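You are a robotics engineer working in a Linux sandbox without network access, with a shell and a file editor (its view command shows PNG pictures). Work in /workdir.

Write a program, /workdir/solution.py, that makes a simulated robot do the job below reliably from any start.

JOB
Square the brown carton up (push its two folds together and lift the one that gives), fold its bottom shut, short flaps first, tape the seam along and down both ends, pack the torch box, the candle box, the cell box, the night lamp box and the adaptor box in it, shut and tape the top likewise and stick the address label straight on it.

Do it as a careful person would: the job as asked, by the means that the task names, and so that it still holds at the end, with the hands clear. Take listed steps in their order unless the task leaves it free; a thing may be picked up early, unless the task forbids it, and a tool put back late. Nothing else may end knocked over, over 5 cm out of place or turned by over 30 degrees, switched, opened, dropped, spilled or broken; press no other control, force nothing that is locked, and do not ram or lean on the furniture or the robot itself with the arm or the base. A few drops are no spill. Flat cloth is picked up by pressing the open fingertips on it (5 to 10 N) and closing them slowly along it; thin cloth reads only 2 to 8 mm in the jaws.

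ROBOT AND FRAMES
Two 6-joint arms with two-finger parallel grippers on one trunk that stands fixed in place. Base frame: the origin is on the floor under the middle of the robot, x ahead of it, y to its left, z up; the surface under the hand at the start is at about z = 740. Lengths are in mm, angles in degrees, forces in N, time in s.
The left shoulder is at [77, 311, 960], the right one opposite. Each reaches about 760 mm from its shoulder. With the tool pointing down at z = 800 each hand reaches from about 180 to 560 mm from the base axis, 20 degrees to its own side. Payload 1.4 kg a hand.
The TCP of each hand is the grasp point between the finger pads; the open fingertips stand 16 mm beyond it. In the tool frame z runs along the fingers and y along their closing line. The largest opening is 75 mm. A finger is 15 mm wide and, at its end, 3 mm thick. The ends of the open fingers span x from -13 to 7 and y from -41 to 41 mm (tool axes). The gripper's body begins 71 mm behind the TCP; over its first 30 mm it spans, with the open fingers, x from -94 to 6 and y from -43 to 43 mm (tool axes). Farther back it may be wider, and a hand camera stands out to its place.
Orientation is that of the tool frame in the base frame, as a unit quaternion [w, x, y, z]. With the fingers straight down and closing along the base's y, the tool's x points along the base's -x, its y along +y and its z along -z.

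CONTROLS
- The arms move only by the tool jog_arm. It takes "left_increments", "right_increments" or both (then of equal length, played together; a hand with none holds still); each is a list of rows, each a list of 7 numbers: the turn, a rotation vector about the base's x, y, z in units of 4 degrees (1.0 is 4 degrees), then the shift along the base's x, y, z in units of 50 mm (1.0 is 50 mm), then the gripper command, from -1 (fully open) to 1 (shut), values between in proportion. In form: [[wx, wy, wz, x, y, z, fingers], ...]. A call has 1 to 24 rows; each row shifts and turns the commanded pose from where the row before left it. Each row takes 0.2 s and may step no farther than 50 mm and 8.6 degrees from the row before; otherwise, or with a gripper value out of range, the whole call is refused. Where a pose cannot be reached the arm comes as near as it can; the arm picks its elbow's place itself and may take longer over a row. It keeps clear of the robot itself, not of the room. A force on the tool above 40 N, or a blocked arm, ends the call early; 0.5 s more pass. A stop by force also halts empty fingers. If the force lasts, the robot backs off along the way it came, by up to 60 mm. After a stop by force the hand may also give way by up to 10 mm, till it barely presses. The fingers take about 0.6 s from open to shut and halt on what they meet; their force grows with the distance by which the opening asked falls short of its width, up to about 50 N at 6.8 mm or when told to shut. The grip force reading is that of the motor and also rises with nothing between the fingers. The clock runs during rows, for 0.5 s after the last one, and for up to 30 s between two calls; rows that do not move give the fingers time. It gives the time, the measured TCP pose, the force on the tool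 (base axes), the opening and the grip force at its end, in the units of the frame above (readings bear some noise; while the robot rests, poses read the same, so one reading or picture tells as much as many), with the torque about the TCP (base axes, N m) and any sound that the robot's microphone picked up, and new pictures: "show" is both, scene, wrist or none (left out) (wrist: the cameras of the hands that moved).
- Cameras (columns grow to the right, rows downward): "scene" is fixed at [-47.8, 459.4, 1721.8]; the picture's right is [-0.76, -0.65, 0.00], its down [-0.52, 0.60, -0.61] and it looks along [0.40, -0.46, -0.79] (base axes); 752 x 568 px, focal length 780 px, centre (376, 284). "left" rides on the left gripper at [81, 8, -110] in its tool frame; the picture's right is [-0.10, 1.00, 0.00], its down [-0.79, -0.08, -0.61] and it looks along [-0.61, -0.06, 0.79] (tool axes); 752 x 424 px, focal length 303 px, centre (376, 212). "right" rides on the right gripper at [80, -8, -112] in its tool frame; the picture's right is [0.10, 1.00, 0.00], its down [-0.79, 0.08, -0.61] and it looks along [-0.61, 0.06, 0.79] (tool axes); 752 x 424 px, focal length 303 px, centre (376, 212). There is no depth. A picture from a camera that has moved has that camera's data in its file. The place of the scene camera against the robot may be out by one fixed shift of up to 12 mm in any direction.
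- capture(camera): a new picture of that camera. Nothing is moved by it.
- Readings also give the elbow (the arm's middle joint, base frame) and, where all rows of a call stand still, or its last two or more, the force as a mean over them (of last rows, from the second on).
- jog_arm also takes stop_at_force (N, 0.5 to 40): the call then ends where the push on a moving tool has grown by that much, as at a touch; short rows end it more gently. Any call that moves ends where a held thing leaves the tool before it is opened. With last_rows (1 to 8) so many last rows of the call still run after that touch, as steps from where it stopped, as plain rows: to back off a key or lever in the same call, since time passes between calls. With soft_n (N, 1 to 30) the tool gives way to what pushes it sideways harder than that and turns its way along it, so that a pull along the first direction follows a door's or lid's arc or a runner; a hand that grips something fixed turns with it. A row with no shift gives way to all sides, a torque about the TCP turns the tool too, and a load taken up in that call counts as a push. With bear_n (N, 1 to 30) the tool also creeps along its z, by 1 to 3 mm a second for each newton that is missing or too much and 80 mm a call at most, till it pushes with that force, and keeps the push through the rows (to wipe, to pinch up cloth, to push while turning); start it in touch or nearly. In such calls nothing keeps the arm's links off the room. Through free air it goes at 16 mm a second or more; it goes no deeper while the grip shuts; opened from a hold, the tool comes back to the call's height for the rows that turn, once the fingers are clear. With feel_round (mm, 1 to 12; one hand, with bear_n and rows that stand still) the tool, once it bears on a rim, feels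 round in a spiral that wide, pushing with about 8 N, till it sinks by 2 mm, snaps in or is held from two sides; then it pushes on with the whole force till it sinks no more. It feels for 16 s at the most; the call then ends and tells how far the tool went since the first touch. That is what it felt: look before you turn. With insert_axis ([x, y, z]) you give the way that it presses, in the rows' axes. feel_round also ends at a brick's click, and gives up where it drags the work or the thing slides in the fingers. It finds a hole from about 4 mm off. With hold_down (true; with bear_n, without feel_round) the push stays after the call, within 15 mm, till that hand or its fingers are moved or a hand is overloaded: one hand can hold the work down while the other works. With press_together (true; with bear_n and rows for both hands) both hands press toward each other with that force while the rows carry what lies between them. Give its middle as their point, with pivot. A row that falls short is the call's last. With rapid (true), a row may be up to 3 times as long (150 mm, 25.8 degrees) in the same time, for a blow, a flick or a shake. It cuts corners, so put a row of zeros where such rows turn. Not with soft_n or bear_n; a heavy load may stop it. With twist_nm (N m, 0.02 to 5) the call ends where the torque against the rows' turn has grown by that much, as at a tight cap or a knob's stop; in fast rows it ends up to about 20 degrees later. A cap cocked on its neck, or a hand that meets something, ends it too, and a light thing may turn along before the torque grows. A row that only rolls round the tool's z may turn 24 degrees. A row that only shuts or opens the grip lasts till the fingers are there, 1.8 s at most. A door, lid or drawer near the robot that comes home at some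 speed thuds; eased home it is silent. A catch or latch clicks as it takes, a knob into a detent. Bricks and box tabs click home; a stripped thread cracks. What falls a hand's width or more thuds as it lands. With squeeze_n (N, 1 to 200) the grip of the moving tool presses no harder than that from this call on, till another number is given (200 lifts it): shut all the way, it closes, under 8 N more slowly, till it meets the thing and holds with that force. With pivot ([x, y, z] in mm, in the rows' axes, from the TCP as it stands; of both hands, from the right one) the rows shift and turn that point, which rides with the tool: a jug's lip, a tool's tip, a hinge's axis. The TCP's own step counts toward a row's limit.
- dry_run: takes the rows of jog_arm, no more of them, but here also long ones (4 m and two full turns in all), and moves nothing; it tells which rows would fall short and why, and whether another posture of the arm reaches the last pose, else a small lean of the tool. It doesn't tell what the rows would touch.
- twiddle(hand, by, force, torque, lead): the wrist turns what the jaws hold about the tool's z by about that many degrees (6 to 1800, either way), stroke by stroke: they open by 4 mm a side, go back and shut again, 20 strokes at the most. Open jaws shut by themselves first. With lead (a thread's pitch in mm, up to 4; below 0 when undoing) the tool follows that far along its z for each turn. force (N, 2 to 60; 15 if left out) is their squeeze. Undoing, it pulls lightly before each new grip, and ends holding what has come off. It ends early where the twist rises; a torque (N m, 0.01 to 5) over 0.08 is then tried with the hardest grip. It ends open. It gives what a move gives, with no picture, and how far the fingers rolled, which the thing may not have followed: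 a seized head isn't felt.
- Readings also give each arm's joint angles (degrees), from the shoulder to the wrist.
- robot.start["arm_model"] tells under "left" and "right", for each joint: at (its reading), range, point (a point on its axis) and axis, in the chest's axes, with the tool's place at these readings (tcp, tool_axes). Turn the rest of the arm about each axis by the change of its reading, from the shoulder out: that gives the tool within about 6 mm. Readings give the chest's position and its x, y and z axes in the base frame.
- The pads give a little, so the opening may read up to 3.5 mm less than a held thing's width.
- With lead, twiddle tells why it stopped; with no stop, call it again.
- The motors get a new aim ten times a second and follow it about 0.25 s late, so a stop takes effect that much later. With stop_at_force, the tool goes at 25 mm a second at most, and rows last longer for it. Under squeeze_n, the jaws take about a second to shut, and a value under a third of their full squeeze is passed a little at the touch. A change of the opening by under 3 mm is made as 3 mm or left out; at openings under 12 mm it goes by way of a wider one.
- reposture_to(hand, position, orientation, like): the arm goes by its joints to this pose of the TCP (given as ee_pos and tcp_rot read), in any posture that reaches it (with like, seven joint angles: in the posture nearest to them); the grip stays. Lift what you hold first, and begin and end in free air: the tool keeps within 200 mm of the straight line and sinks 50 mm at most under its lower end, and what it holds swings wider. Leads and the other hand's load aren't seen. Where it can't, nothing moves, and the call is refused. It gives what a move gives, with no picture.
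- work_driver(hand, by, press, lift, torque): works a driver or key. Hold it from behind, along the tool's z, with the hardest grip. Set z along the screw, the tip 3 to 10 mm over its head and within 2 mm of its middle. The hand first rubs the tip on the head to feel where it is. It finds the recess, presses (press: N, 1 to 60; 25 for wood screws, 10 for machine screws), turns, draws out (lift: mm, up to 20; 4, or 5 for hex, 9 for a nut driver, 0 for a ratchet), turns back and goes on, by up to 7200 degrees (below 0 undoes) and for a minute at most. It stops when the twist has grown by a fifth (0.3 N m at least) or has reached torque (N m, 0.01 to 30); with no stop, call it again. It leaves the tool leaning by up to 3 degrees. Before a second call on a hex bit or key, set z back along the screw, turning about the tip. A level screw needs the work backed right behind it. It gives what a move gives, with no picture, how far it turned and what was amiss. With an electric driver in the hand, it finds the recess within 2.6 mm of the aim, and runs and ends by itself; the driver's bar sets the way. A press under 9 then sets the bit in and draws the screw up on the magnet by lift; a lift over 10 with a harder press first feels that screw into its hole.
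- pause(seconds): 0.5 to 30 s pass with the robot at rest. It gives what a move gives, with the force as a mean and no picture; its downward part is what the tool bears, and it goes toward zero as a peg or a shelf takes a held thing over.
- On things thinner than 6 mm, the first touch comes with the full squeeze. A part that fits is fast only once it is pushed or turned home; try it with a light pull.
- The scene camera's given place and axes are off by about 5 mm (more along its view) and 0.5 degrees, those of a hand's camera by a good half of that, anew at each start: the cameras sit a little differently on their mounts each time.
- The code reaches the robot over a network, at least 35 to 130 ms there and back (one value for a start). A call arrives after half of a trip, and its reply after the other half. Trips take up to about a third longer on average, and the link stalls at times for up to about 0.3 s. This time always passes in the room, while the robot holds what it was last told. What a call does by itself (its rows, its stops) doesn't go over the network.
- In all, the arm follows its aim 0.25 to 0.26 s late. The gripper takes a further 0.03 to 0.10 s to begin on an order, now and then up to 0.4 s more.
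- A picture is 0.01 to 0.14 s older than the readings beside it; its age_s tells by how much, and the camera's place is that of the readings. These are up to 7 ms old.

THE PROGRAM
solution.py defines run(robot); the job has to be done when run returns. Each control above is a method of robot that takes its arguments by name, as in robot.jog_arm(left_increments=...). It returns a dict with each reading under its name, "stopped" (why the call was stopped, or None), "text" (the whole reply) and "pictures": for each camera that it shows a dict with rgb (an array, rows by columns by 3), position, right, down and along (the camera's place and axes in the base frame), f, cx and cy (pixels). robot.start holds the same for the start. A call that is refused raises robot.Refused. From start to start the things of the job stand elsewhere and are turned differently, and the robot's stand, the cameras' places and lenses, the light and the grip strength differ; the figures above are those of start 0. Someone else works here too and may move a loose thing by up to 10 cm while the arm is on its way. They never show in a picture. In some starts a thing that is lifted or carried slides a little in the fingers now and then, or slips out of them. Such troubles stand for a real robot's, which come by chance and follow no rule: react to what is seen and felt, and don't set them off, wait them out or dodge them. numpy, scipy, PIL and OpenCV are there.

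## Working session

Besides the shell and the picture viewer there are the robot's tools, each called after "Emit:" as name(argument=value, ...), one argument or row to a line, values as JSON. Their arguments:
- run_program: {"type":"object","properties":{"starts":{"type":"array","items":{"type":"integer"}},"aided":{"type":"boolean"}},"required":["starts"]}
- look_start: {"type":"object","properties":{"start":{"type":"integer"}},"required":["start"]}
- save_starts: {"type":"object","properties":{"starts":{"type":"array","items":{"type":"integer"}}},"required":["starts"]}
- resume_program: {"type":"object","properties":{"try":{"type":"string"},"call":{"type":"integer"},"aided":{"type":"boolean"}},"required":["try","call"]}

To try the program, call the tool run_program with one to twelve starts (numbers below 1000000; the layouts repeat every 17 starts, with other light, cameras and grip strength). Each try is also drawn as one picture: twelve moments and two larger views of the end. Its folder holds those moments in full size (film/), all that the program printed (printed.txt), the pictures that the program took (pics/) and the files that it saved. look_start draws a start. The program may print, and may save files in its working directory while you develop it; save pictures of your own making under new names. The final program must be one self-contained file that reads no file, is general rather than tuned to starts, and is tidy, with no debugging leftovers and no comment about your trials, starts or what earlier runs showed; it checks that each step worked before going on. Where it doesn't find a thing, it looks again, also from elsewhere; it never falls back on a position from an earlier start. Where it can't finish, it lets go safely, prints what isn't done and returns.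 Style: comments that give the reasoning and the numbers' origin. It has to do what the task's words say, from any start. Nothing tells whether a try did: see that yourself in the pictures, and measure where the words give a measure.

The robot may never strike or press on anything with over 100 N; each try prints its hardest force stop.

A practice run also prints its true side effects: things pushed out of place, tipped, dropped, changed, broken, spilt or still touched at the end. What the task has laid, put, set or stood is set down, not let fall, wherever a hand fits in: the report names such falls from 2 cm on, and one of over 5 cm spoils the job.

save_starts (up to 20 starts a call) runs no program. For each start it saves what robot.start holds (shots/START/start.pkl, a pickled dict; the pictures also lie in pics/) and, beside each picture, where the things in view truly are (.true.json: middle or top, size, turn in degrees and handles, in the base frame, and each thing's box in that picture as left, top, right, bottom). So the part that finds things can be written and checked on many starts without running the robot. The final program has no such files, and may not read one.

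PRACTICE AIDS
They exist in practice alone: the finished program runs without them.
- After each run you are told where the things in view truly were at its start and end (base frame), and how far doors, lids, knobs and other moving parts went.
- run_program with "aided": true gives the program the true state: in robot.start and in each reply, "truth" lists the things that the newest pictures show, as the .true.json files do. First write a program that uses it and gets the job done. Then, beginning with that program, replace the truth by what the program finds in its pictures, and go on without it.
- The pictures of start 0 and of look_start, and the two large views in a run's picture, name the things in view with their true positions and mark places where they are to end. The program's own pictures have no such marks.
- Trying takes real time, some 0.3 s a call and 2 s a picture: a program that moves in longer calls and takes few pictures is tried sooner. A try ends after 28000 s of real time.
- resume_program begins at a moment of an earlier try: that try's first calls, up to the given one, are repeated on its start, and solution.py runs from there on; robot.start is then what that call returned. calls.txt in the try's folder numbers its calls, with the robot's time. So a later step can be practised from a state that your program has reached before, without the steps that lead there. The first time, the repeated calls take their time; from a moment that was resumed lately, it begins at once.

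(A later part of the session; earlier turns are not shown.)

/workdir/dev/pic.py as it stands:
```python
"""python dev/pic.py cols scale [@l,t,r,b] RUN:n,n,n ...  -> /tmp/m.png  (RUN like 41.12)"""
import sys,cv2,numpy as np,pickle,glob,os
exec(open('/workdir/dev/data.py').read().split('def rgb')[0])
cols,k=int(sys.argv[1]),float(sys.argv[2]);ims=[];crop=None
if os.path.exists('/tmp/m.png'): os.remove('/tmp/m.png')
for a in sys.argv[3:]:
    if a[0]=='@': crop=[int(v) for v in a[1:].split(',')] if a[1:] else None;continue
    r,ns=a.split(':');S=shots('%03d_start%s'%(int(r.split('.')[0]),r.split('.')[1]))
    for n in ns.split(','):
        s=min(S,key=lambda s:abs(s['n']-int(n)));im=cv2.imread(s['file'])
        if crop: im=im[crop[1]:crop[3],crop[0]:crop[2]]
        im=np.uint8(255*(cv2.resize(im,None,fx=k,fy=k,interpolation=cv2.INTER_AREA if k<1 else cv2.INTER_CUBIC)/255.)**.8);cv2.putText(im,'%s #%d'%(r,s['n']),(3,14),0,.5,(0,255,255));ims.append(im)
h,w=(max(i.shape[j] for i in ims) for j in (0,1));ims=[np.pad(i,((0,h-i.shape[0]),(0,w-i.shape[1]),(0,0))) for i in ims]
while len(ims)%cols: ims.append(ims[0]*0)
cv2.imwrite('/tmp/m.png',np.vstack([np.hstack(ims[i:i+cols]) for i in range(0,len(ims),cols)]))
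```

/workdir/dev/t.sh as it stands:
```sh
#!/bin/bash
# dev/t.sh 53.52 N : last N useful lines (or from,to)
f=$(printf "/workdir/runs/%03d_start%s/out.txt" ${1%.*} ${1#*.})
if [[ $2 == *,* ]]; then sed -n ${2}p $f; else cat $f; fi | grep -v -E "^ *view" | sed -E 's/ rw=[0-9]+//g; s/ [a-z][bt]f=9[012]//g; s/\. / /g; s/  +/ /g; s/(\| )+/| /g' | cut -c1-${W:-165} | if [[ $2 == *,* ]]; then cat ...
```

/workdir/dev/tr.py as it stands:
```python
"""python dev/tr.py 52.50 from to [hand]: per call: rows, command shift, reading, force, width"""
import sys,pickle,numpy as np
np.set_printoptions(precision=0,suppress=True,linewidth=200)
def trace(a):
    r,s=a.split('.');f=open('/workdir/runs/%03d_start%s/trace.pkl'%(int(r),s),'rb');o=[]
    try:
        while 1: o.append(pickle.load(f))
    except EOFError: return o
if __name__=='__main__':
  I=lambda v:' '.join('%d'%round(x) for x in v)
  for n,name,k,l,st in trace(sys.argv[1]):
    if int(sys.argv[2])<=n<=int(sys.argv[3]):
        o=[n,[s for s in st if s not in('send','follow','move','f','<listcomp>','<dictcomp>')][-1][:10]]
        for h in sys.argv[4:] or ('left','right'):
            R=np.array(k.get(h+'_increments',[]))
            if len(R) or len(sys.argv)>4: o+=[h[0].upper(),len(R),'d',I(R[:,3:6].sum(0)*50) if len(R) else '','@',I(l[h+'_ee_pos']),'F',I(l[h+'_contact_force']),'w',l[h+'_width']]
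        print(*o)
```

```bash
cd /workdir; n=$(grep -n "^def carry_carton\|^def flap_grip" src/h_carton.py | head -1 | cut -d: -f1); sed -n "$((n-45)),\$p" src/h_carton.py
```

```text
    bot.move({"left": [pin(bed, row, ahead - 2, 8)[0], pin(bed, row, -15, 16)[0], pin(bed, row, -22, 70)[0]]})


def push_open(bot, row):
    bed, start = bot.things["carton"].bed(), bot.things["carton"].corner

    def inward(angle):
        """At first the push has to point below the other fold, or the carton only tips. Once the
        wall is upright, it presses the carton on the table and frees the left hand."""
        return np.interp(angle, (25, 45, 75, 100, 112, WALL_STOP), (9, 6, 6, 12, 9, 3.5))

    def chocking(angle):
        pose, spot = chock(bed, row, angle)
        return pose, (rotate(bed, (0, -0.6 * inward(angle) * cos(angle), -10)), spot)

    bot.settle({"left": chock(bed, row, start, 0, 6)[0]}, 2)
    bot.press("left", chock(bed, row, start), 10)
    meet_fold(bot, row)
    bending = raise_fold(bot, row, np.linspace(start, 100, int(abs(100 - start) / 13) + 2)[1:], inward, chocking)
    angle = bot.things["carton"].corner
    bot.move({"left": [chock(bed, row, angle, 6, 8)[0], chock(bed, row, angle, 25, 50)[0]]})
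    bot.rest("left")
    if bending and raise_fold(bot, row, (112, 124, WALL_STOP), inward, None, min(bending, 3.5)):
        bot.wait(8)
    leave_fold(bot, row, 0.68 if bending else 0.5)


def square_up(bot, attempt):
    for _ in range(3):
        row = plan_squaring(bot)
        bed, start = bot.things["carton"].bed(), bot.things["carton"].corner
        bot.travel("right", raised(45) @ cage(bed, row, start, BESIDE)[0], opening=cage_width(start))
        bot.travel("left", (chock(bed, row, start, 8, 45) if start > AJAR else pin(bed, row, -18, 30))[0], opening=0)
        bot.confirm_carton()
        (push_open if start > AJAR else crack_open)(bot, row)
        if bot.things["carton"].corner > 70 and look_at_lying(bot).corner > 80:
            return
    raise Trouble("the carton does not stay square")


# ---------------------------------------------------------------------------------------------
# Moving and turning the squared carton.
# ---------------------------------------------------------------------------------------------


def carry_carton(bot, goals):
    """Pinch one of the upper flaps and set the carton down at one of the goals. If no hand
    can turn a lying carton that far, it is stood up where it is."""
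    carton, others = bot.things["carton"], bot.blocks("carton")
    shape = carton.but(pose=np.eye(4))
    rim = fill(shape.blocks(), 110)

    def way(goal, row, share):
        lift = row[..., 3] * min(1, 8 * share, 8 - 8 * share)
        return raised(lift) @ grounded(carton, between(carton.pose, goal, share))

    def pinch(side, row, out=0, slant=0):
        return (shape.flap(side) @ shift(CARD / 2, row[..., 0], FLAP - 10) @ ry(slant) @ raised(out) @ rx(row[..., 1])
                @ rz(90 + 180 * np.round(row[..., 2])) @ DOWN)

    def risk(hand, side, goal, rows):
        total = 0.02 * ((rows / (100, 60, 100, 50, 15)) ** 2).sum(-1)
        for share, out in ((0, 42), (0, 0), (0.2, 0), (0.45, 0), (0.8, 0), (1, 0), (1, 42)):
            at = carton.but(pose=way(goal, rows, share))
            tool = at.pose @ pinch(side, rows, out, rows[:, 4] * (share == 0))
            total = total + 0.5 * bot.risk({hand: tool}, 36 * (share in (0, 1)), others + at.blocks([(side, UPPER)]),
                                           [at.panel(side, UPPER)], alone=True)
            if 0 < share < 1:
                total = total + nearness(gaps(move_balls(at.pose, rim), others + BODY).min(-1), 5)
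        return total

    bounds = (-65, -70, 0, 14, 0), (65, 70, 1, 100, 22)
    heights = np.array([origin(carton.flap(side))[2] for side in range(4)])
    options = [(0, goal) for goal in goals]
    if abs(carton.pose[2, 2]) < 0.5:
        hinge = unit(np.cross(carton.pose[:3, 2], goals[0][:3, 2]))
        options.append((0.7, Thing(carton.pose, []).varied(np.r_[0, 0, 0, 90 * hinge]).pose))
    _, hand, side, goal = min(((cost + least(partial(risk, hand, side, goal), *bounds, 120, 3)[0], hand, side, goal)
                               for cost, goal in options for hand in HANDS
                               for side in np.flatnonzero(heights > heights.max() - 20)), key=lambda o: o[0])
    row = choose(partial(risk, hand, side, goal), *bounds, "carry the carton")
    log("  by", hand, side)  # DEBUG
    bot.rest(OTHER[hand])
    bot.travel(hand, carton.pose @ pinch(side, row, 45, row[4]), opening=45)
    bot.confirm_carton()
    bot.settle({hand: carton.pose @ pinch(side, row, 0, row[4])}, 3)
    if bot.fingers(hand, 0) < 0.5:
        raise Trouble("the flap was missed")
    try:
        bot.move({hand: [way(goal, row, share) @ pinch(side, row) for share in np.linspace(0.2, 0.88, 7)]}, speed=120)
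        bot.move({hand: raised(8) @ way(goal, row, 1) @ pinch(side, row)}, learn=0.9)
        bot.move({hand: raised(-2) @ way(goal, row, 1) @ pinch(side, row)}, speed=40)
    except Trouble:
        carton.pose = min(carton.pose, grounded(carton, goal),
                          key=lambda pose: norm(origin(pose @ pinch(side, row) - bot.arm[hand].pose)))
        raise
    bot.fingers(hand, 36)
    carton.pose = grounded(carton, goal)
    bot.relax(hand)
    bot.move({hand: carton.pose @ pinch(side, row, 48)}, speed=150)


def tip_over(bot):
    """Lay the carton on its far wall. A finger of each hand presses on a long wall; between these
    two points the carton swings as they lift its near end over the far one."""
    carton, others = bot.things["carton"], bot.blocks("carton")
    start, foot = carton.pose, shift(LENGTH / 2, 0, LEDGE)

    def way(angle, lift=0):
        return raised(lift) @ start @ shift(-TIP_BACK * min(angle / 65, 1), 0, 0) @ foot @ ry(angle) @ inverse(foot)

    def touch(hand, row, angle, lift=0, out=0):
        side, flipped = -MIRROR[hand], np.round(row[..., 3])
        spot = vec(0, side * (1 - 2 * flipped) * FULL_OPENING / 2, TIP)     # the outer finger's pad
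        attitude = (shift(-origin(start)) @ start @ ry(row[..., 0] + row[..., 2] * angle / 90)
                    @ rx(-side * row[..., 1]) @ rz(180 * flipped) @ DOWN)
        point = place(way(angle, lift), (20 - LENGTH / 2, side * (WIDTH / 2 + CARD + out), 15))
        return shift(point) @ attitude @ shift(-spot), spot

    def risk(rows):
        total = 0.1 * ((rows[:, [1, 5]] / 30) ** 2 + (rows[:, [2, 6]] / 90 - 1) ** 2).mean(-1)
        for angle in (0, 45, 90):
            tools = {hand: touch(hand, r, angle, 0, 12)[0] for hand, r in zip(HANDS, np.split(rows, 2, -1))}
            total = total + 0.5 * bot.risk(tools, FULL_OPENING, others + carton.but(pose=way(angle)).blocks())
        return total

    rows = choose(risk, (-80, 10, 0, 0) * 2, (0, 45, 90, 1) * 2, "turn the carton over", 900, 14)
    rows = dict(zip(HANDS, np.split(rows, 2)))

    def poses(*steps):
        return {hand: [touch(hand, row, *step)[0] for step in steps] for hand, row in rows.items()}

    bot.rest("right")
    for hand, (pose,) in poses((0, 30, 20)).items():
        bot.travel(hand, pose, opening=FULL_OPENING)
    bot.confirm_carton()
    bot.settle({hand: pose for hand, (pose,) in poses((0, 0, 10)).items()}, 2.5)
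    # The pads bear the carton's 1.1 N at a squeeze of 4 N; under more the soft wrists buckle.
    for steps, borne, speed in (([(0, 0)], 0, 40), ([(10, 0), (20, 0)], 0.3, 40),
                                ([(35, 5), (50, 10), (65, 10)], 0.5, 80), ([(75, 0), (90, -3)], 0, 50)):
        bot.move(poses(*steps), {hand: (rotate(start, (0, 4 * MIRROR[hand], borne)), touch(hand, row, 0)[1])
                                 for hand, row in rows.items()}, speed)
    bot.move(poses((90, 0, 15), (90, 0, 28)))
    bot.things["carton"] = carton.but(pose=way(90))
    if bot.look("carton", HANDS, carton_freedom(3, 2), [carton]).pose[2, 2] > 0.5:
        raise Trouble("the carton did not tip over")


def bring_to_work(bot):
    """Carry the empty carton to its work place, if it isn't there. It is the same both ways round."""
    for _ in range(3):
        carton = bot.things["carton"]
        if carton.pose[2, 2] > 0.5 and carton.pose[0, 0] - 0.6 * carton.pose[1, 0] < 0:
            carton.pose, carton.flaps = carton.pose @ rz(180), np.roll(carton.flaps, 2, 1)
        goal = bot.work_pose = cleared_place(bot, carton.but(pose=np.eye(4)))
        if carton.away_from(carton.but(pose=goal)) < 35:
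            return
        carry_carton(bot, [goal, goal @ rz(180)])
        bot.look("carton", HANDS, carton_freedom())
    raise Trouble("the carton does not stand in its place")


def back_to_work(bot, attempt):
    """Bring the carton back if it has been pushed away and still has a flap to take it by.
    After two attempts, the work goes on where it stands."""
    carton = bot.look("carton", HANDS, carton_freedom(3, 15)) if attempt else bot.things["carton"]
    crowded = past_shoulder(carton.pose) < min(-15, past_shoulder(bot.work_pose) - 15)
    if attempt < 2 and (crowded or carton.away_from(carton.but(pose=bot.work_pose)) > 60) and carton.flaps[UPPER].min() < 70:
        carry_carton(bot, [bot.work_pose])
        bot.look("carton", HANDS, carton_freedom(3, 15))


def stand_up(bot, attempt):
    if attempt:
        bot.look("carton", HANDS, carton_freedom())
    bring_to_work(bot)


def turn_over(bot, attempt):
    if bot.look("carton", HANDS, carton_freedom(3, 2)).flaps[UPPER].min() > 45:
        if bot.things["carton"].pose[2, 2] > 0.5:
            tip_over(bot)
        carton = bot.things["carton"]       # from here on its top flaps are the upper ones
        bot.things["carton"] = carton.but(pose=carton.pose @ ry(180), corner=180 - carton.corner,
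                                          flaps=np.repeat([[0.0], [90.0]], 4, 1))
    bring_to_work(bot)
    spread_flaps(bot, [LEFT, RIGHT], 3)     # the boxes have to pass between them
    spread_flaps(bot, [NEAR, FAR], 6)


# ---------------------------------------------------------------------------------------------
# Folding flaps. A crease that is held for some seconds keeps 0.6 of its bend. A long flap jams
# on a short one that stands up by more than a few degrees, a short one on a long one that leans in.
# ---------------------------------------------------------------------------------------------

KEPT, OVERFOLD, SHUT = 0.58, 150.0, 89.0
FOLDING_STEPS = 5, 12, 20, 30, 42, 60, 76, 86, 96, 115, 132, 143
FORK = 34.0             # the opening with which the fingers straddle a flap


def resistance(side, angle):
    """The newtons at the fingertips that a crease takes. It is as strong as it is long."""
    return np.interp(angle, (0, 12, 25, 60, 80), (1.5, 4.3, 6.3, 6.3, 5.2)) * (1 if side in (LEFT, RIGHT) else 0.72)


class Pusher:
    """A hand that folds one flap to the angle `last`. Its fingers straddle the flap and the outer
    one pushes with its pad: on the slippery back of a finger, the tube would slide and fold flat.
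    Above the flap they shut, and roll so that the palm fits between the other flaps. A row is the
    hand's lean, tilt and roll, each at first and at last, and its place along the flap. A first
    roll below 0 means the other finger."""

    def __init__(self, hand, carton, side, last, row):
        self.hand, self.carton, self.side, self.last, self.row = hand, carton, side, last, row
        self.angle = carton.flaps[UPPER, side]
        self.extra = 0.0        # the push that this flap has needed beyond its usual resistance
        self.bearing = 0.0      # the weight that the hand puts on it while it holds it

    def flap(self, angle):
        return self.carton.flap(self.side, UPPER, angle)

    def opening(self, angle):
        return FORK * (angle <= 60)

    def touch(self, angle, out=0):
        row, flap, share = self.row, self.flap(angle), max(angle, 0) / self.last
        lean, tilt = (row[..., i] + (row[..., i + 1] - row[..., i]) * share for i in (0, 2))
        finger = np.sign(row[..., 4])
        roll = 78 * finger + row[..., 4] + row[..., 5] * np.interp(angle, (60, min(self.last, 115)), (0, 1))
        attitude = self.carton.wall(self.side) @ ry(lean) @ rx(tilt) @ rz(roll) @ DOWN
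        # Near the flap's edge the push is light; later the tips keep further from slipping off it.
        lever = np.interp(angle, (0, 50, 80, 150), (62, 60, 54, 48))
        pose, spot = touching(attitude, place(flap, vec(CARD + out, row[..., 6], lever)), -flap[:3, 0])
        inward = vec(0, finger * self.opening(angle) / 2, 0)
        return pose @ shift(inward), spot - inward

    def over(self):
        return raised(30) @ self.touch(self.angle, 12)[0]

    def hook(self, angle, inside=0):
        """The inner finger's pad against the flap's edge."""
        first, spot = self.touch(0)[0], vec(0, np.sign(self.row[4]) * FORK / 2, TIP - 14)
        return shift(place(self.flap(angle), (-inside, self.row[6], FLAP)) - place(first, spot)) @ first, spot


def plan_pushers(bot, carton, sides, lasts, places=(0, 0)):
    """A pusher for each hand, for two opposite flaps."""
    others, folding = bot.blocks("carton"), [(side, UPPER) for side in sides]

    def pushers(rows):
        return [Pusher(hand, carton, *job) for hand, *job in zip(HANDS, sides, lasts, np.split(rows, 2, -1))]

    def risk(rows):
        both = pushers(rows)
        total = 0.03 * ((rows / ((40, 90, 20, 40, 90, 120, 900) * 2)) ** 2).sum(-1)
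        total = total + sum(0.2 * nearness(bot.arm[p.hand].joints(p.over())[0][:, 2] - STRETCHED, 4) for p in both)
        for stage in (-90, 60, 76, 105, 180)[:4 + (max(lasts) > 105)]:
            angles = np.clip(stage, [p.angle for p in both], lasts)
            now, openings = carton.folded(sides, angles), {p.hand: p.opening(a) for p, a in zip(both, angles)}
            tools = {p.hand: p.touch(angle, 12 * (stage < 0))[0] for p, angle in zip(both, angles)}
            pushes = {p.hand: (-6 * now.flap(p.side)[:3, 0], vec(0, 0, TIP)) for p in both if stage > 0}
            total = total + bot.risk(tools, openings, others + now.blocks(folding), [now.panel(*f) for f in folding],
                                     pushes=pushes)
            for p in both:      # only the very tips are to touch, and the inner one not at all
                tool, flap = tools[p.hand], now.flap(p.side)
                fingers = hand_balls(openings[p.hand])[:FINGER_COUNT]
                shanks = move_balls(tool, fingers[fingers[:, 2] < -10])
                total = total + nearness(gaps(shanks, [now.panel(p.side, UPPER)]).min(-1), 2)
                if not openings[p.hand]:
                    total = total + nearness(-tool[..., :3, 2] @ flap[:3, 0] - 0.1, 0.05)
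                if stage == 76:     # the inner finger comes in over the flap's edge
                    total = total + nearness(np.sign(p.row[:, 4]) * (tool[..., :3, 1] @ flap[:3, 0]) + 0.05, 0.05)
        return total

    low, high = ([value for at in places for value in (*bounds, at + play)]
                 for bounds, play in (((-5, -25, -40, -40, -24, -100), -3), ((28, 50, 40, 40, 24, 100), 3)))
    return pushers(choose(risk, low, high, "fold the flaps", 900, 14))


def meet_flaps(bot, pushers):
    for p in pushers:
        bot.travel(p.hand, p.over(), opening=p.opening(p.angle))
    if len(pushers) == 2:
        bot.confirm_carton()
    bot.move({p.hand: p.touch(p.angle, 12)[0] for p in pushers}, learn=0.9)
    bot.settle({p.hand: p.touch(p.angle, 2)[0] for p in pushers}, 2.5)


def push_step(bot, pushers, angle, holder):
    """Push the flaps to this angle; gives how far the worst one trails. A `holder` takes half of the level push."""
    poses, pushes, trailing = {}, {}, []
    for p in pushers:
        p.angle = max(angle, p.angle)
        bot.arm[p.hand].opening = p.opening(p.angle)
        poses[p.hand], spot = p.touch(p.angle)
        pushes[p.hand] = -(resistance(p.side, p.angle) + p.extra) * p.flap(p.angle)[:3, 0], spot
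    if holder:
        poses[holder.hand], spot = holder.touch(holder.angle)
        pushes[holder.hand] = holder.bearing * DOWNWARD - pushes[pushers[0].hand][0] * (0.5, 0.5, 0), spot
    bot.move(poses, pushes, 60)
    for p in pushers:
        astray = rotate(inverse(p.flap(p.angle)), place(bot.arm[p.hand].pose - poses[p.hand], pushes[p.hand][1]))
        p.behind = astray  # DEBUG
        trailing.append(astray[0])
        bot.things["carton"].flaps[UPPER, p.side] = p.angle - astray[0]     # a millimetre makes a degree
        if norm(astray) > 26 or angle > 80 and bot.arm[p.hand].width > 0.5:
            raise Trouble("a flap jams")
        # A hand gives by 0.2 N a mm. Deep in the carton it truly trails more than it reads.
        p.extra = np.clip(p.extra + 0.2 * astray[0], 0 if angle > 140 else -1.8, 4)
    log("   ", angle, *[a for p in pushers for a in (p.hand[0], p.behind.round(), round(p.extra, 1))])  # DEBUG
    return max(trailing)


def push_flaps(bot, pushers, last, holder=None):
    """Fold in short steps, and let a trailing flap catch up before going on: a fingertip that
    is held back swings down the flap, where it has less leverage still."""
    for angle in [a for a in FOLDING_STEPS if min(p.angle for p in pushers) < a < last] + [last, last]:
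        for _ in range(3):
            if push_step(bot, pushers, angle, holder) < 8:
                break
        40 < angle < 65 and peek(bot)  # DEBUG
    peek(bot)  # DEBUG


def spread_flaps(bot, sides, most):
    """Draw two opposite flaps apart if one leans in by more than `most`. They keep a third of the bend."""
    for angle in (-22, -32):
        carton = bot.things["carton"]
        if carton.flaps[UPPER, sides].max() <= most or carton.flaps[UPPER].max() > 30:
            break
        pushers = plan_pushers(bot, carton, sides, (SHUT, SHUT))
        bot.rest("right")
        meet_flaps(bot, pushers)
        bot.move({p.hand: p.hook(p.angle, 10)[0] for p in pushers})
        for stage in (angle / 2, angle):
            bot.move({p.hand: p.hook(stage)[0] for p in pushers},
                     {p.hand: (0.8 * resistance(p.side, -stage) * p.flap(stage)[:3, 0], p.hook(stage)[1]) for p in pushers}, 60)
        bot.wait(2)
        peek(bot)  # DEBUG
        bot.move({p.hand: [p.hook(angle / 3, 12)[0], raised(35) @ p.hook(angle / 3, 12)[0]] for p in pushers})
        carton.flaps[UPPER, sides] = angle / 4
        bot.look("carton", HANDS, carton_freedom(3, 15))


def hold_flap(bot, pusher, force):
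    """Bear down on a shut flap, which also holds the carton still."""
    pusher.angle, pusher.bearing = pusher.last + 1, force
    for share in (0.5, 1):
        bot.press(pusher.hand, pusher.touch(pusher.angle), share * force)


def leave_flaps(bot, pushers, rest):
    """Let the flaps spring back against the fingertips, and lift these off."""
    bot.move({p.hand: [p.touch((p.last + rest) / 2, 3)[0], p.touch(rest, 3)[0], raised(15) @ p.touch(rest, 15)[0] @ raised(-20)]
              for p in pushers}, speed=100)
    bot.things["carton"].flaps[UPPER, [p.side for p in pushers]] = rest


def shut_last_flap(bot, left, right):
    """The left flap, held down, keeps both short ones out of the right one's way."""
    push_flaps(bot, [right], SHUT, left)
    bot.wait(6)
    leave_flaps(bot, [left, right], KEPT * SHUT)
    if bot.look("carton", HANDS, carton_freedom(3, 15)).flaps[UPPER].min() < 38:
        raise Trouble("a flap sprang open again")


def fold_bottom(bot, attempt):
    """The empty tube slides easily, so opposite flaps are begun at once and the pushes cancel."""
    back_to_work(bot, attempt)
    spread_flaps(bot, [LEFT, RIGHT], 3)
    carton = bot.things["carton"]
    if carton.flaps[UPPER, [LEFT, RIGHT]].max() < 30:
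        short = plan_pushers(bot, carton, (NEAR, FAR), (OVERFOLD, OVERFOLD))
        bot.rest("right")
        meet_flaps(bot, short)
        push_flaps(bot, short, OVERFOLD + 4 * attempt)
        bot.wait(8 + 5 * attempt)
        leave_flaps(bot, short, KEPT * OVERFOLD)
        carton = bot.look("carton", HANDS, carton_freedom(flaps=15))
        if carton.flaps[UPPER, [NEAR, FAR]].min() < 80:
            raise Trouble("a flap sprang open again")
    left, right = long = plan_pushers(bot, carton, (LEFT, RIGHT), (SHUT, SHUT))
    bot.rest("right")
    meet_flaps(bot, long)
    if left.angle < 35:
        push_flaps(bot, long, 42)
        right.bearing = 2.5
        push_flaps(bot, [left], 60, right)
        right.angle, right.bearing = right.angle - 12, 0    # it springs back by that much
    push_flaps(bot, [left], 86, right)
    hold_flap(bot, left, 20)
    shut_last_flap(bot, left, right)


def make_way(bot, holder, left):
    """Swing the hand that holds a short flap out of the left flap's way, about its fingertips.
    The right flap may be brushed aside by it."""
    carton = bot.things["carton"].folded([RIGHT], -12)
    swept = [carton.folded([LEFT], angle).panel(LEFT, UPPER) for angle in np.linspace(15, SHUT, 7)]
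    balls = hand_balls(0)
    balls[:, 3] += 0.2 * np.minimum(TIP - balls[:, 2], 90)      # for a true lean that is 10 degrees off

    def swung(by):
        return Pusher("right", holder.carton, holder.side, holder.last, holder.row + by @ np.eye(7)[1:6:2])

    def risk(by):
        held = {"right": swung(by).touch(holder.last)[0]}
        total = nearness(gaps(move_balls(held["right"], balls), swept).min(-1), 4) + 0.1 * norm(by / 30) ** 2
        total = total + bot.risk(held, 0, bot.blocks("carton") + [carton.panel(RIGHT, UPPER)], alone=True)
        return total + sum(bot.risk({"left": tool, **held}, {"left": FORK, "right": 0}, [], margin=4)
                           for tool in [left.over()] + [left.touch(angle)[0] for angle in (30, 60, SHUT)]) / 2

    holder.row = swung(choose(risk, (-20, -10, -40), (20, 25, 40), "make way for the flap")).row
    hold_flap(bot, holder, holder.bearing)


def fold_top(bot, attempt):
    """The boxes lie under the far flap, so it can't be creased hard enough to stay down. The right
    hand holds it until the left long flap lies on it."""
    if not attempt:
        bot.look("carton", HANDS, carton_freedom(3, 15))
    back_to_work(bot, attempt)
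    spread_flaps(bot, [LEFT, RIGHT], 3 - 2 * min(attempt, 1))
    carton, far = bot.things["carton"], None
    left, right = plan_pushers(bot, carton.folded((NEAR, FAR), 90), (LEFT, RIGHT), (SHUT, SHUT), (-12, 10))
    bot.rest("right")
    if left.angle < 30:
        close, far = short = plan_pushers(bot, carton, (NEAR, FAR), (OVERFOLD, 98), (20, -24))
        meet_flaps(bot, short)
        push_flaps(bot, short, 96)
        hold_flap(bot, far, 25)
        push_flaps(bot, [close], OVERFOLD + 4 * attempt, far)
        bot.wait(8 + 5 * attempt)
        leave_flaps(bot, [close], KEPT * OVERFOLD)
        make_way(bot, far, left)
    meet_flaps(bot, [left])
    push_flaps(bot, [left], 86, far)
    hold_flap(bot, left, 22)
    if far:
        leave_flaps(bot, [far], 86)
    meet_flaps(bot, [right])
    shut_last_flap(bot, left, right)
```

```bash
cd /workdir; dev/t.sh 62.84 405,470; cat src/i_tape.py
```

```text
 see #768 gun 0.65 [ 595 15 1148.] -22.8 err [1 2 5.] 15.3 tilt 89
 see #768 gun 0.67 [ 596 16 1149.] -32.4 err [0 2 6.] 5.7 tilt 89
 (150.5, 0, 85) [153.3 0.8 1.8] 0.1 
 plan hold the carton [-70 0 0 -3.1 30.6 0 ] risk 0.01
 see #773 carton 0.97 [452 93 791.] -28.0 c 91.3 [87 54 90 50.] err [-2 1 0.] | [410, 26, 792] yaw 152.0 tilt 90 btf=54 ftf=52 ltf=89 lw=87 rtf=103
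 hold [-86.9 2.1 -2.2]
 #778 [410, 26, 792] yaw 152.0 tilt 90 lw=87 rtf=103
 (137.5, -47, 85) [134.7 -0.2 -47 ] -0.1 
 (121.5, -47, 85) [118.2 -2.2 -55.3] -0.3 rip
 (121.5, -26, 85) [118.4 -2.6 -36.8] -0.5 snap, rip
 (121.5, -5, 85) [118.9 -1.5 -14.6] -0.3 
 (104, 18, 75) [113.7 2.1 18.7] 0.7 
 (104, 12.0, 72) [121.2 -35.9 -31.9] -6.8 rip
 (80, 12.0, 72) [111.9 -42.7 -42.1] -7.7 
 >> 786 right hand out of reach, approached as far as the arm can: row 4 (row 4: the arm would meet the other arm; short by 3.0 mm and 0.0 degrees)
 (60, 12.0, 72) [122.6 -57.9 -48 ] -9.0 snap
 #789 [410, 26, 792] yaw 152.0 tilt 90 lw=87 rtf=103
 truth tilt 85
 plan hold the carton [-20 55 27.7 0 45 -8.5] risk 0.24
 (20, 12.0, 62) [ 52.7 -68.9 -46.6] -11.1 
 (-25, 12.0, 55) [ -0.3 -64 -43.7] -10.9 
 (-60, 12.0, 55) [-39.3 -58.2 -39.7] -10.5 
 (-85, 12.0, 50) [-73 -51.5 -38.7] -10.3 
 (-103, 12.0, 45) [-167.7 -45.1 -76.5] -12.4 
 #800 [311, 217, 792] yaw 97.0 tilt 90 lw=88 rtf=102
 truth tilt 65
 (-137.5, -22, 45) [-137.4 0.4 -19.1] 0.4 
 (-137.5, -20, 45) [-138.4 1.4 -20 ] 0.2 
 (-125.5, -20, 45) [-115.8 -7.5 -21.2] -0.8 
 (-125.5, -35, 45) [-115.3 -2.6 -22.8] 1.0 
 (-125.5, -50, 45) [-113.9 5.8 -23.4] 3.3 
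 (-137.5, -50, 45) [-135.3 5.1 -37.2] 1.7 
 (-137.5, -20, 45) [-137.8 1.2 -20.6] 0.2 
 (-125.5, -20, 45) [-60.8 -28.1 -10.7] -2.4 
 (-125.5, -35, 45) [-62.1 -26.8 -23.9] -2.2 
 (-125.5, -50, 45) [-62.7 -25.5 -37.8] -2.1 
 (-137.5, -50, 45) [-135 -1.8 -50.3] -0.5 
 (-137.5, -20, 45) [-135.1 -2.3 -22.8] -0.6 
 (-125.5, -20, 45) [-68 -27.2 -9.6] -1.9 
 (-125.5, -35, 45) [-69.5 -26.4 -21.5] -1.6 
 (-125.5, -50, 45) [-67.9 -28.2 -36.7] -1.9 
 (-137.5, -50, 45) [-136.4 -0.5 -47.5] -0.0 
 (-137.5, -20, 45) [-139 2.5 -18.5] 0.2 
 (-125.5, -20, 45) [-56.2 -33 -8.2] -2.1 
 (-125.5, -35, 45) [-58.4 -33.3 -22.3] -2.1 
 (-125.5, -50, 45) [-57.8 -33.7 -35.4] -2.5 
 (-137.5, -50, 45) [-135.5 -2.5 -48.6] -0.1 
 #822 [311, 217, 792] yaw 97.0 tilt 90 lw=88 rtf=102
 (-150.5, -45, 56) [-150.9 0.2 -43.4] 0.4 
 (-160.5, 20, 75) [-161.2 -2.6 17.4] -0.2 
 >> 825 the left forearm leant on something, up to 7 N
 (-160.5, 60, 75) [-158.1 -27.7 27 ] -5.9 
 >> 826 right hand out of reach, approached as far as the arm can: row 3 (row 3: the arm would meet the other arm; short by 10.0 mm and 0.0 degrees)
 >> 826 the left forearm leant on something, up to 8 N
 >> 827 the left forearm leant on something, up to 8 N
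 (-160.5, 100, 75) [-160.9 -61.3 9.4] -13.5 
!! TROUBLE the tape has a gap
 #831 [311, 217, 792] yaw 97.0 tilt 90 lw=88 rtf=102
 see #848 carton 0.94 [395 231 793.] -83.0 c 92.6 [90 91 90 85.] err [-1 4 0.] | [311, 217, 792] yaw 97.0 tilt 90 lw=88 rtf=102
 see #851 gun 0.93 [ 415 -367 769.] -91.8 err [-0 -5 0.] 0.3 tilt 0
 see #854 gun 0.93 [ 412 -366 769.] -91.8 err [-3 -3 0.] 0.3 tilt 0
 see #860 carton 0.93 [397 231 791.] -82.8 c 93.1 [90 93 90 89.] err [ 1 3 -1.] | [311, 217, 792] yaw 97.0 tilt 90 lw=88 rtf=102
# ---------------------------------------------------------------------------------------------
# Taping. The gun is drawn toward the robot: up the far wall, along the seam, down the near wall.
# A stage of that stroke is the roller's middle (along the seam, above the top) and the gun's pitch.
# ---------------------------------------------------------------------------------------------

TOP = DEPTH / 2 + 2                             # the shut flaps' outer face, from the middle
END = LENGTH / 2 + CARD + ROLLER_RADIUS         # the roller's middle when it touches an end wall
TIP_BACK = 140.0                                # the carton is drawn back by this as it tips over
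HOLD = 22.0                                     # newtons; their friction on the table outdoes the gun's push
# The handle is held next to the roll, near the gun's balance point. The arm can make the stroke
# only with its camera over the roll, but can't turn that far to a gun that points away from it.
WORK_GRIP = shift(45, 0, -2) @ DOWN @ rz(180)
PLAIN_GRIP = shift(42, 0, -2) @ ry(-17) @ DOWN      # leaning, it reaches further
PARKING = (240, -640, -140), (520, -150, 120)       # bounds on the gun's place and heading
APPROACH = [(END + 25, 70, 85), (END + 25, 0, 85), (END + 12, -47, 85)]
ROUND_FAR_EDGE = [(END + 2, -12, 85), (END + 2, 12, 80), (104, 18, 75)]
SEAM = [(104, 72), (80, 72), (60, 72), (20, 62), (-25, 55), (-60, 55), (-85, 50), (-103, 45)]
CHANGE_OVER = (60, 12, 72)      # here the left hand makes way for the gun
ROUND_NEAR_EDGE = [(-103, 16, 45), (-END - 10, 16, 45), (-END - 12, -22, 45)]
TEAR_OFF = [(-END - 25, -45, 56), (-END - 35, 20, 75), (-END - 35, 60, 75), (-END - 35, 100, 75)]


def gun_pose(top, along, height, pitch, skew=0, tilt=0):
    return top @ shift(along, 0, height) @ rz(skew) @ rx(tilt) @ ry(pitch) @ rx(90) @ shift(-ROLLER)


def past_shoulder(pose):
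    """How far to the right of the left shoulder the seam of a carton at this pose points. The gun
    is drawn along that line, and from -45 on its handle would meet the left arm."""
    return place(inverse(pose), ARM_BASE["left"])[..., 1]


def work_place(bot, shape):
    """Where to stand a carton of this shape, so that it can be folded and taped; and balls that
    fill the room which it needs there."""
    level, shut = origin(grounded(shape, np.eye(4)))[2], shape.folded(range(4), 90)
    fixed, gun = bot.blocks("carton", *BOXES), fill(Gun(inverse(WORK_GRIP)).blocks(), 45)
    on_flaps = level > TABLE + DEPTH
    room = [block((0, 0, 0), (LENGTH + 20, WIDTH + 20, 40)),
            block((115, 0, 0), (80, WIDTH + 10, 40)) if on_flaps else block((0, 0, 20), (LENGTH + 90, 70, 40))]
    room = np.vstack([move_balls(raised(TABLE + 20 - level), fill(room, 40)), fill(shape.blocks()[1::3], 80)])

    def poses(rows):
        return shift(rows[..., 0], rows[..., 1], level) @ rz(rows[..., 2])

    def risk(rows):
        at = poses(rows)
        # Both arms reach all four flaps best in the middle, with the seam running ahead and right.
        total = 0.1 * (((rows - (425, 15, -32)) / (60, 60, 12)) ** 2).sum(-1) + crowding(bot, move_balls(at, room))
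        total = total + nearness(past_shoulder(at) + 45, 15)
        total = total + nearness(bot.table_margin(place_all(at, 0.7 * corners(shape.blocks()))), 6)
        # The longest reach is to the far flap, or down into the carton when it stands upright.
        hand, tool = ("right", shift(105, 0, 135) @ rx(25)) if on_flaps else ("left", shift(10, 0, 40))
        total = total + nearness(bot.arm[hand].joints(at @ tool @ DOWN)[1], 10)
        for stage in APPROACH + [CHANGE_OVER, (-60, 12, 55), (-END - 12, -50, 45)] + TEAR_OFF[::3]:
            tool = gun_pose(at @ raised(TOP), *stage) @ WORK_GRIP
            total = total + bot.risk({"right": tool}, HANDLE[1], fixed, shut.but(pose=at).blocks(),
                                     {"right": gun}, alone=True, margin=4)
        return total

    goal = poses(choose(risk, (300, -150, -60), (520, 150, -10), "stand the carton"))
    return goal, move_balls(goal, room)


def cleared_place(bot, shape):
    goal, room = work_place(bot, shape)
    make_room(bot, room)
    return goal


def pick_gun(bot, grip):
    """Take the gun by its handle and lift it. It must have been looked at."""
    right = bot.arm["right"]
    bot.hover("right", "gun", lambda gun: gun.pose @ grip @ raised(-55))
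    tool = bot.things["gun"].pose @ grip
    bot.settle({"right": tool})
    if abs(bot.fingers("right", 0) - np.abs(grip[:3, 1]) @ HANDLE) > 6:
        raise Trouble("the gun's handle was missed")
    bot.things["gun"].pose = tool @ shift(0, origin(inverse(tool) @ right.pose)[1], 0) @ inverse(grip)
    bot.take("right", "gun", (vec(0, 0, GUN_WEIGHT), place(inverse(grip), GUN_BALANCE)))
    if bot.gun_home is None:
        bot.gun_home = bot.picked_from
    bot.move({"right": raised(45) @ tool}, speed=60, learn=0.7)


def put_gun(bot, pose):
    """Lay the gun down at this pose. The table takes its weight before the fingers open."""
    right = bot.arm["right"]
    tool = pose @ inverse(right.held.pose)
    bot.travel("right", raised(45) @ tool, 150)
    bot.settle({"right": raised(12) @ tool})
    bot.move({"right": tool}, speed=40)
    right.weight = NO_PUSH
    bot.relax("right")
    bot.move({"right": tool}, speed=40)
    bot.release("right")
    bot.move({"right": tool @ raised(-65)}, speed=150)
    bot.things["gun"] = Gun(pose if pose[2, 2] < 0.5 else levelled(pose, GUN_LEVEL))


def lying_at(rows):
    return shift(rows[..., 0], rows[..., 1], GUN_LEVEL) @ rz(rows[..., 2])


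def parking_risk(bot, at, grips=(PLAIN_GRIP, WORK_GRIP)):
    """The gun is to lie out of the carton's way, where the hand can take these grips."""
    blocks, balls = bot.blocks("gun"), move_balls(at, fill(Gun(np.eye(4)).blocks(), 45))
    carton, label = bot.things["carton"], bot.things["feeder"].pose
    needed = [(levelled(carton.pose) @ shift(30, 0, 0), vec(170, 110, 150)), (label @ shift(-80, 0, 0), vec(60, 40, 80))]
    total = nearness(gaps(balls, blocks).min(-1) - 5, 6) + 0.3 * nearness(gaps(balls, needed).min(-1), 30)
    total = total + nearness(bot.table_margin(place_all(at, vec([50, 130, 235], 0, 0))), 10)
    return total + sum(bot.risk({"right": at @ grip}, FULL_OPENING, blocks, alone=True) for grip in grips)


def plan_gun_move(bot, goal):
    """The grip for `move_gun`, and where it puts the gun. A row is the hand's place along the handle,
    its lean and which way round it is; then a parking place.

    A fall can leave the gun on its wrong side, from where it is stood on its nose; or on edge, from
    where it is laid down so far aslant that it sinks onto its right side."""
    gun = bot.things["gun"]
    blocks, lie = bot.blocks("gun"), gun.lie()
    turn = {0: np.eye(4), 90: rx(-40), 180: ON_NOSE, 270: rx(40)}[lie]
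    turn = globals().get("TURN", turn)  # DEBUG

    def grips(rows):
        spot = shift(rows[..., 0], 0, 0) @ rx(lie)
        height = np.maximum(-2, TABLE + TIP + 3 - origin(gun.pose @ spot)[..., 2])
        return spot @ raised(height) @ ry(-rows[..., 1]) @ DOWN @ rz(180 * (rows[..., 2] > 0))

    def goals(rows):
        return grounded(gun, lying_at(rows[..., 3:]) @ turn) if goal is None else goal

    def risk(rows):
        total = 0.05 * (((rows[:, :2] - (42, 17)) / (15, 30)) ** 2).sum(-1)
        for at, obstacles in ((gun.pose, blocks + gun.blocks()[1:]), (goals(rows), blocks)):
            total = total + sum(0.7 * bot.risk({"right": at @ grips(rows) @ raised(out)}, FULL_OPENING, obstacles, alone=True)
                                for out in (0, -55))
        if goal is None:
            total = total + parking_risk(bot, lying_at(rows[:, 3:]), () if lie else (PLAIN_GRIP, WORK_GRIP))
        return total

    row = choose(risk, (0, -20, -1, *PARKING[0]), (25 if lie else 42, 60, 1, *PARKING[1]), "move the gun", 1200, 9)
    return grips(row), goals(row)


def move_gun(bot, goal=None):
    """Carry the gun to the goal, or else to a parking place."""
    grip, goal = bot.get_at("gun", partial(plan_gun_move, bot, goal))
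    pick_gun(bot, grip)
    put_gun(bot, goal)


def find_gun(bot, fit_for):
    """Look at the gun, and move it until it lies on its side at a pose that is `fit_for` use."""
    for _ in range(4):
        gun = bot.look("gun", ["right"])
        if gun.lie() == 0 and fit_for(gun.pose):
            return
        move_gun(bot)
    raise Trouble("the gun can't be laid ready")


def take_gun(bot):
    find_gun(bot, lambda pose: bot.risk({"right": pose @ WORK_GRIP}, FULL_OPENING, bot.blocks("gun")) < 1.5)
    pick_gun(bot, WORK_GRIP)


def park_gun(bot, attempt):
    if bot.arm["right"].held:
        put_gun(bot, lying_at(choose(lambda rows: parking_risk(bot, lying_at(rows)), *PARKING, "lay the gun down", 900)))
    else:
        find_gun(bot, lambda pose: parking_risk(bot, pose, ()) < 0.5)


def return_gun(bot, attempt):
    find_gun(bot, lambda pose: bot.risk({"right": pose @ PLAIN_GRIP}, FULL_OPENING, bot.blocks("gun")) < 1.5)
    move_gun(bot, bot.gun_home)
    bot.glance("gun", ["right", "scene"])
    if norm(place(bot.things["gun"].pose, ROLL) - place(bot.gun_home, ROLL)) > 20:
        raise Trouble("the gun is not back in its place")


class Stroke:
    """One strip of tape over the carton's upper seam. The roller lays tape only while it lies flat
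    on the card, and then the tape is heard to rip off the roll. After 8 cm in the air it snaps."""

    def __init__(self, bot, tilt):
        self.bot, self.arm, carton = bot, bot.arm["right"], bot.things["carton"]
        self.top, self.drag, self.hold, self.torn = levelled(carton.pose) @ raised(TOP), 2.0, None, False
        self.skew, self.tilt = carton.corner - 90, tilt     # to lie flat on the end walls; on the top

    def tool(self, along, height, pitch):
        skew = np.interp(height, (-10, 10), (self.skew + np.sign(along), 0))    # a push twists it by 1 degree
        return gun_pose(self.top, along, height, pitch, skew, self.tilt) @ inverse(self.arm.held.pose)

    def gun(self):
        return inverse(self.top) @ self.arm.pose @ self.arm.held.pose

    def go(self, stages, ahead=0.0, down=0.0, learn=0.0):
        """True if tape has come off the roll."""
        poses, before = {"right": [self.tool(*stage) for stage in stages]}, len(self.bot.heard)
        pushes = {"right": (rotate(self.top, (ahead, 0, -down)), place(self.arm.held.pose, ROLLER))}
        if self.hold:   # the left hand takes half of the level push, or the carton would tip
            pose, spot = self.hold(0)
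            poses["left"], pushes["left"] = [pose] * len(stages), (rotate(self.top, (-ahead / 2, 0, -HOLD)), spot)
        self.bot.move(poses, pushes, 60, learn)
        log("   ", stages[-1], place(self.gun(), ROLLER), np.degrees(-self.gun()[2, 2]), self.bot.heard[before:].replace("heard: ", ""))  # DEBUG
        self.torn |= "snap" in self.bot.heard[before:] and stages[-1][1] > -40     # lower down, it is long enough
        return "rip" in self.bot.heard[before:]

    def roll_wall(self, end, heights, pitch):
        """Roll along the far wall (`end` 1) or the near one (-1). False if no tape would stick."""
        square = self.skew
        for force, self.skew in ((5.5, square), (6.5, square + 3.5), (6.5, square - 3.5), (7.5, square)):
            self.go([(end * (END + 12), heights[0], pitch)], learn=1)
            if any([self.go([(end * (END - 2) - 2, height, pitch)], -end * force) for height in heights][end < 0:]):
                return True
            self.go([(end * (END + 12), heights[-1], pitch)])
        return False

    def roll_seam(self, stages):
        """Roll with 8 N, pulling harder where the unwinding tape holds the gun back."""
        for along, pitch in stages:
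            self.go([(along, ROLLER_RADIUS, pitch)], -self.drag, 8)
            self.drag = np.clip(self.drag + 0.12 * (place(self.gun(), ROLLER)[0] - along), -2, 6)

    def plan_hold(self, low, high, opening, stages):
        """How the left hand bears on the top, clear of the gun at these stages.
        A row is its place (along, across), its tilt, its turn, its lean and its roll."""
        bot = self.bot
        scene = bot.blocks("carton"), bot.things["carton"].folded(range(4), 90).blocks(), {"right": self.arm.load}

        def touch(row, height=0):
            attitude = self.top @ rx(-row[..., 2]) @ rz(row[..., 3]) @ ry(-row[..., 4]) @ rz(row[..., 5]) @ DOWN
            return touching(attitude, place(self.top, vec(row[..., 0], row[..., 1], height)), DOWNWARD, opening)

        def risk(rows):
            total = 0.02 * ((rows[:, 2:5] / 40) ** 2).sum(-1)
            for stage, height in [(stage, 0) for stage in stages] + [(CHANGE_OVER, 30)]:
                left, tool = touch(rows, height)[0], self.tool(*stage)
                upper_arm = bot.arm["left"].balls(bot.arm["left"].joints(left)[0], opening)[..., UPPER_ARM, :]
                both = bot.risk({"left": left, "right": tool}, {"left": opening, "right": HANDLE[1]}, *scene)
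                total = total + both - bot.risk({"right": tool}, HANDLE[1], *scene, alone=True)
                # The handle's tail sways by 2 cm.
                total = total + 0.5 * nearness(gap_between(upper_arm, move_balls(tool, self.arm.load)) - 5, 12)
            return total

        return partial(touch, choose(risk, low, high, "hold the carton"))

    def hold_flaps(self):
        """The left fingers press one long flap down each, which also keeps the carton from sliding."""
        bot = self.bot
        hold = self.plan_hold((-70, 0, 0, -35, 10, 0), (-40, 0, 0, 35, 50, 0), FULL_OPENING, [APPROACH[2], CHANGE_OVER])
        bot.travel("left", hold(75)[0], opening=FULL_OPENING)
        bot.confirm_carton()
        bot.settle({"left": hold(58)[0]}, 2.5)
        for height, force in ((35, 5), (18, 10), (0, HOLD)):
            bot.press("left", hold(height), force)
        log("  hold", place(inverse(self.top) @ bot.arm["left"].pose, hold(0)[1])); peek(bot)  # DEBUG
        if place(inverse(self.top) @ bot.arm["left"].pose, hold(0)[1])[2] > 12:
            raise Trouble("the flaps won't go down")
        bot.things["carton"].flaps[UPPER], self.hold = 90, hold

    def hold_aside(self):
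        """Once the roller holds the flaps, the left hand moves aside to let it pass."""
        self.bot.move({"left": self.hold(30)[0]}, speed=150)
        self.hold = self.plan_hold((-20, 55, 0, 0, 0, -90), (80, 55, 55, 0, 45, 90), 0,
                                   [CHANGE_OVER, (-40, 12, 55), ROUND_NEAR_EDGE[1], (-END - 12, -45, 45), TEAR_OFF[-1]])
        self.bot.travel("left", self.hold(25)[0], opening=0)
        for force in (0, HOLD):
            self.bot.press("left", self.hold(0), force)

    def run(self):
        """True if the strip went on in one piece."""
        bot = self.bot
        bot.travel("right", self.tool(*APPROACH[0]), 150)
        bot.check_hold("right", CAMERA_ERRORS, 15)
        self.go(APPROACH[1:2], learn=0.9)
        self.hold_flaps()
        if not self.roll_wall(1, (-47, -26, -5), 85):
            raise Trouble("the tape does not stick")
        self.torn = False
        self.go(ROUND_FAR_EDGE)     # under load the soft wrist would shoot over the edge
        self.roll_seam(SEAM[:3])
        peek(bot); log("  truth tilt", bot.robot.T.get("red tape gun", {}).get("tilt"))  # DEBUG
        self.hold_aside()
        self.roll_seam(SEAM[3:])
        peek(bot); log("  truth tilt", bot.robot.T.get("red tape gun", {}).get("tilt"))  # DEBUG
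        self.go(ROUND_NEAR_EDGE, learn=1)
        whole = self.roll_wall(-1, (-20, -35, -50), 45) and not self.torn
        peek(bot)  # DEBUG
        try:
            for stage in TEAR_OFF:
                self.go([stage])
            bot.move({"left": self.hold(40)[0]}, speed=150)
            bot.rest("left")
        except Trouble:     # the strip is on all the same
            let_go(bot)
        return whole


def tape_seam(bot, attempt):
    back_to_work(bot, attempt)
    take_gun(bot)
    carton = bot.things["carton"]
    bot.look("carton", ["left"], carton_freedom(3, 10), [carton.folded((LEFT, RIGHT), angle) for angle in (52, 90)])
    if not Stroke(bot, (0, 0, 2.5, -2.5)[attempt]).run():
        raise Trouble("the tape has a gap")
```

```bash
cd /workdir; for f in runs/06[0-2]_start*/out.txt; do awk -v f=${f:5:11} '/\(104, 18, 75\)/{a=$0; getline; b=$0; getline; gsub(/ +/," ",a); gsub(/ +/," ",b); c=$0; gsub(/ +/," ",c); print f, substr(a,15), "|", substr(b,17), "|", substr(c,16)}' $f; done | cut -c1-150; python dev/tr.py 62.84 779 786 right; python dev/pic.py 2 0.8 62.84:777,788
```

```text
060_start69  [106.1 3.3 20.6] 0.5  |  [95.2 7.6 16.1] 1.1 rip |  [80.5 3.4 16.1] 0.7 rip
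060_start69  [106.2 4.3 20.9] 0.8  |  [94.7 8.1 15.7] 1.3 rip |  [81.7 4.3 16.1] 1.1 rip
060_start69  [110.6 4. 21.3] 3.3  |  [94.1 6.8 16.1] 3.7 rip |  [82.9 4.8 16.5] 3.6 rip
060_start69  [114.6 2.2 19.7] -1.9 rip |  [121.8 -40. -37.9] -10.9 rip, snap |  [115.8 -39.9 -40.1] -10.6 
060_start72  [103.5 2. 19.1] 0.2  |  [87.6 1.3 9.2] -0.1 rip |  [83.1 -1.1 9.4] -0.1 
060_start72  [104.1 4. 16.2] 0.2  |  [88.5 7. 9.9] 0.4 rip |  [84.3 3.6 10.7] 0.3 
060_start72  [107.3 3.1 16.1] 2.6  |  [92.3 5.7 10.7] 2.9 rip |  [83.6 2. 11.1] 2.7 rip
060_start73  [106.4 2. 17.6] 0.2  |  [91.9 1.6 9.6] -0.1 rip, rip |  [82.6 -0.1 9.7] -0.1 
060_start73  [105.1 1.6 17.1] 0.1 rip |  [94.6 5.1 12.7] 0.8  |  [81.1 1.9 13. ] 0.4 rip
060_start79  [104.8 2.3 15.7] 0.3  |  [91.2 2.2 10.4] 0.3 rip |  [84.5 0.2 10.1] 0.3 
062_start68  [106. 2.4 15.8] 0.2  |  [95.9 3.7 7.7] 0.1 rip |  [79.4 0.5 7.7] -0.1 rip
062_start68  [104.5 2.2 12.8] -0.3  |  [89.8 2.5 7.2] -0.2 rip, rip |  [82.4 -0.2 7.1] -0.2 
062_start69  [106.7 5.1 18.4] 0.8  |  [95.7 6.4 13.7] 0.8 rip |  [79.5 3. 14. ] 0.5 rip
062_start69  [115. 4.8 21.2] 0.9  |  [100. 8.3 17. ] 1.1 rip |  [80.2 5.4 16.6] 0.8 rip
062_start76  [104.8 1.6 17.1] -0.3  |  [93.2 3.6 10.3] 0.3 rip |  [81.9 -0.6 10.6] -0.3 rip
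062_start76  [107.6 0.7 16.2] -0.3  |  [96.5 3.8 10.5] 0.2 rip |  [80.8 1.2 10.6] -0.1 rip
062_start77  [105.3 2. 15.7] 0.0  |  [91.5 0.4 9. ] -0.0 rip |  [83. -2.1 9. ] 0.0 rip
062_start77  [106.5 -0. 15.9] -0.0 rip |  [97.1 1.2 11.1] 0.1  |  [78.5 0.2 10.9] 0.2 rip
062_start78  [106. 2.6 17.4] 0.3  |  [93.4 3.5 11.1] 0.2 rip |  [83.8 1.5 11.3] 0.2 
062_start80  [104.3 5.1 17.8] 0.5  |  [93.5 5.8 12.6] 1.0 rip |  [81.8 2.3 13. ] 0.7 rip
062_start80  [103. 1.8 18.8] 0.2  |  [91.5 6.8 13.6] 0.4 rip |  [81.3 3.2 14.1] 0.4 rip
062_start81  [107. 0.9 19.2] 0.4 rip |  [93.5 2.9 13.9] 0.3  |  [84.1 2.6 14. ] 0.5 
062_start81  [107.8 -1.6 17.9] 0.2  |  [95.9 2.2 13.2] 0.7 rip |  [80.7 -1.1 13.3] 0.3 rip
062_start82  [104.8 1.6 18.5] 0.2  |  [95.7 1.2 10. ] -0.2 rip |  [79.7 -0.5 10.2] -0.2 rip
062_start82  [106.9 2.4 17.7] 0.3  |  [97.1 4.4 11.7] 0.4 rip |  [79.8 1.7 11.8] 0.1 rip
062_start83  [104.8 3.9 19. ] 0.7 rip |  [93.8 5.7 15.6] 1.0 rip |  [83.6 4.2 15.8] 1.1 rip
062_start83  [108.4 2.6 18.5] 0.2  |  [97.5 5.9 15.3] 0.8 rip |  [82.7 4.5 15.5] 0.5 rip
062_start84  [105.8 2.4 18.8] 0.5 rip |  [99.7 3.1 14.7] 0.7  |  [78.5 3.5 14.9] 0.5 rip
062_start84  [113.7 2.1 18.7] 0.7  |  [121.2 -35.9 -31.9] -6.8 rip |  [111.9 -42.7 -42.1] -7.7 
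779 go R 5 d -13 10 -50 @ 583 29 984 F 0 0 -2 w 21.8
780 go R 5 d -48 30 -17 @ 569 35 976 F 8 -3 -5 w 21.8
781 go R 3 d 1 0 25 @ 568 35 994 F 3 -4 -6 w 21.8
782 go R 2 d -1 0 22 @ 568 35 1016 F 4 -3 -7 w 21.8
783 go R 11 d -12 -3 50 @ 530 55 1049 F 5 2 -3 w 21.8
784 go R 10 d -32 9 -109 @ 525 45 996 F 5 -3 -2 w 21.8
785 go R 4 d -36 18 -7 @ 514 47 984 F 10 -4 -4 w 22.2
786 go R 4 d -32 15 -5 @ 506 49 985 F 15 -5 -5 w 22.7
```

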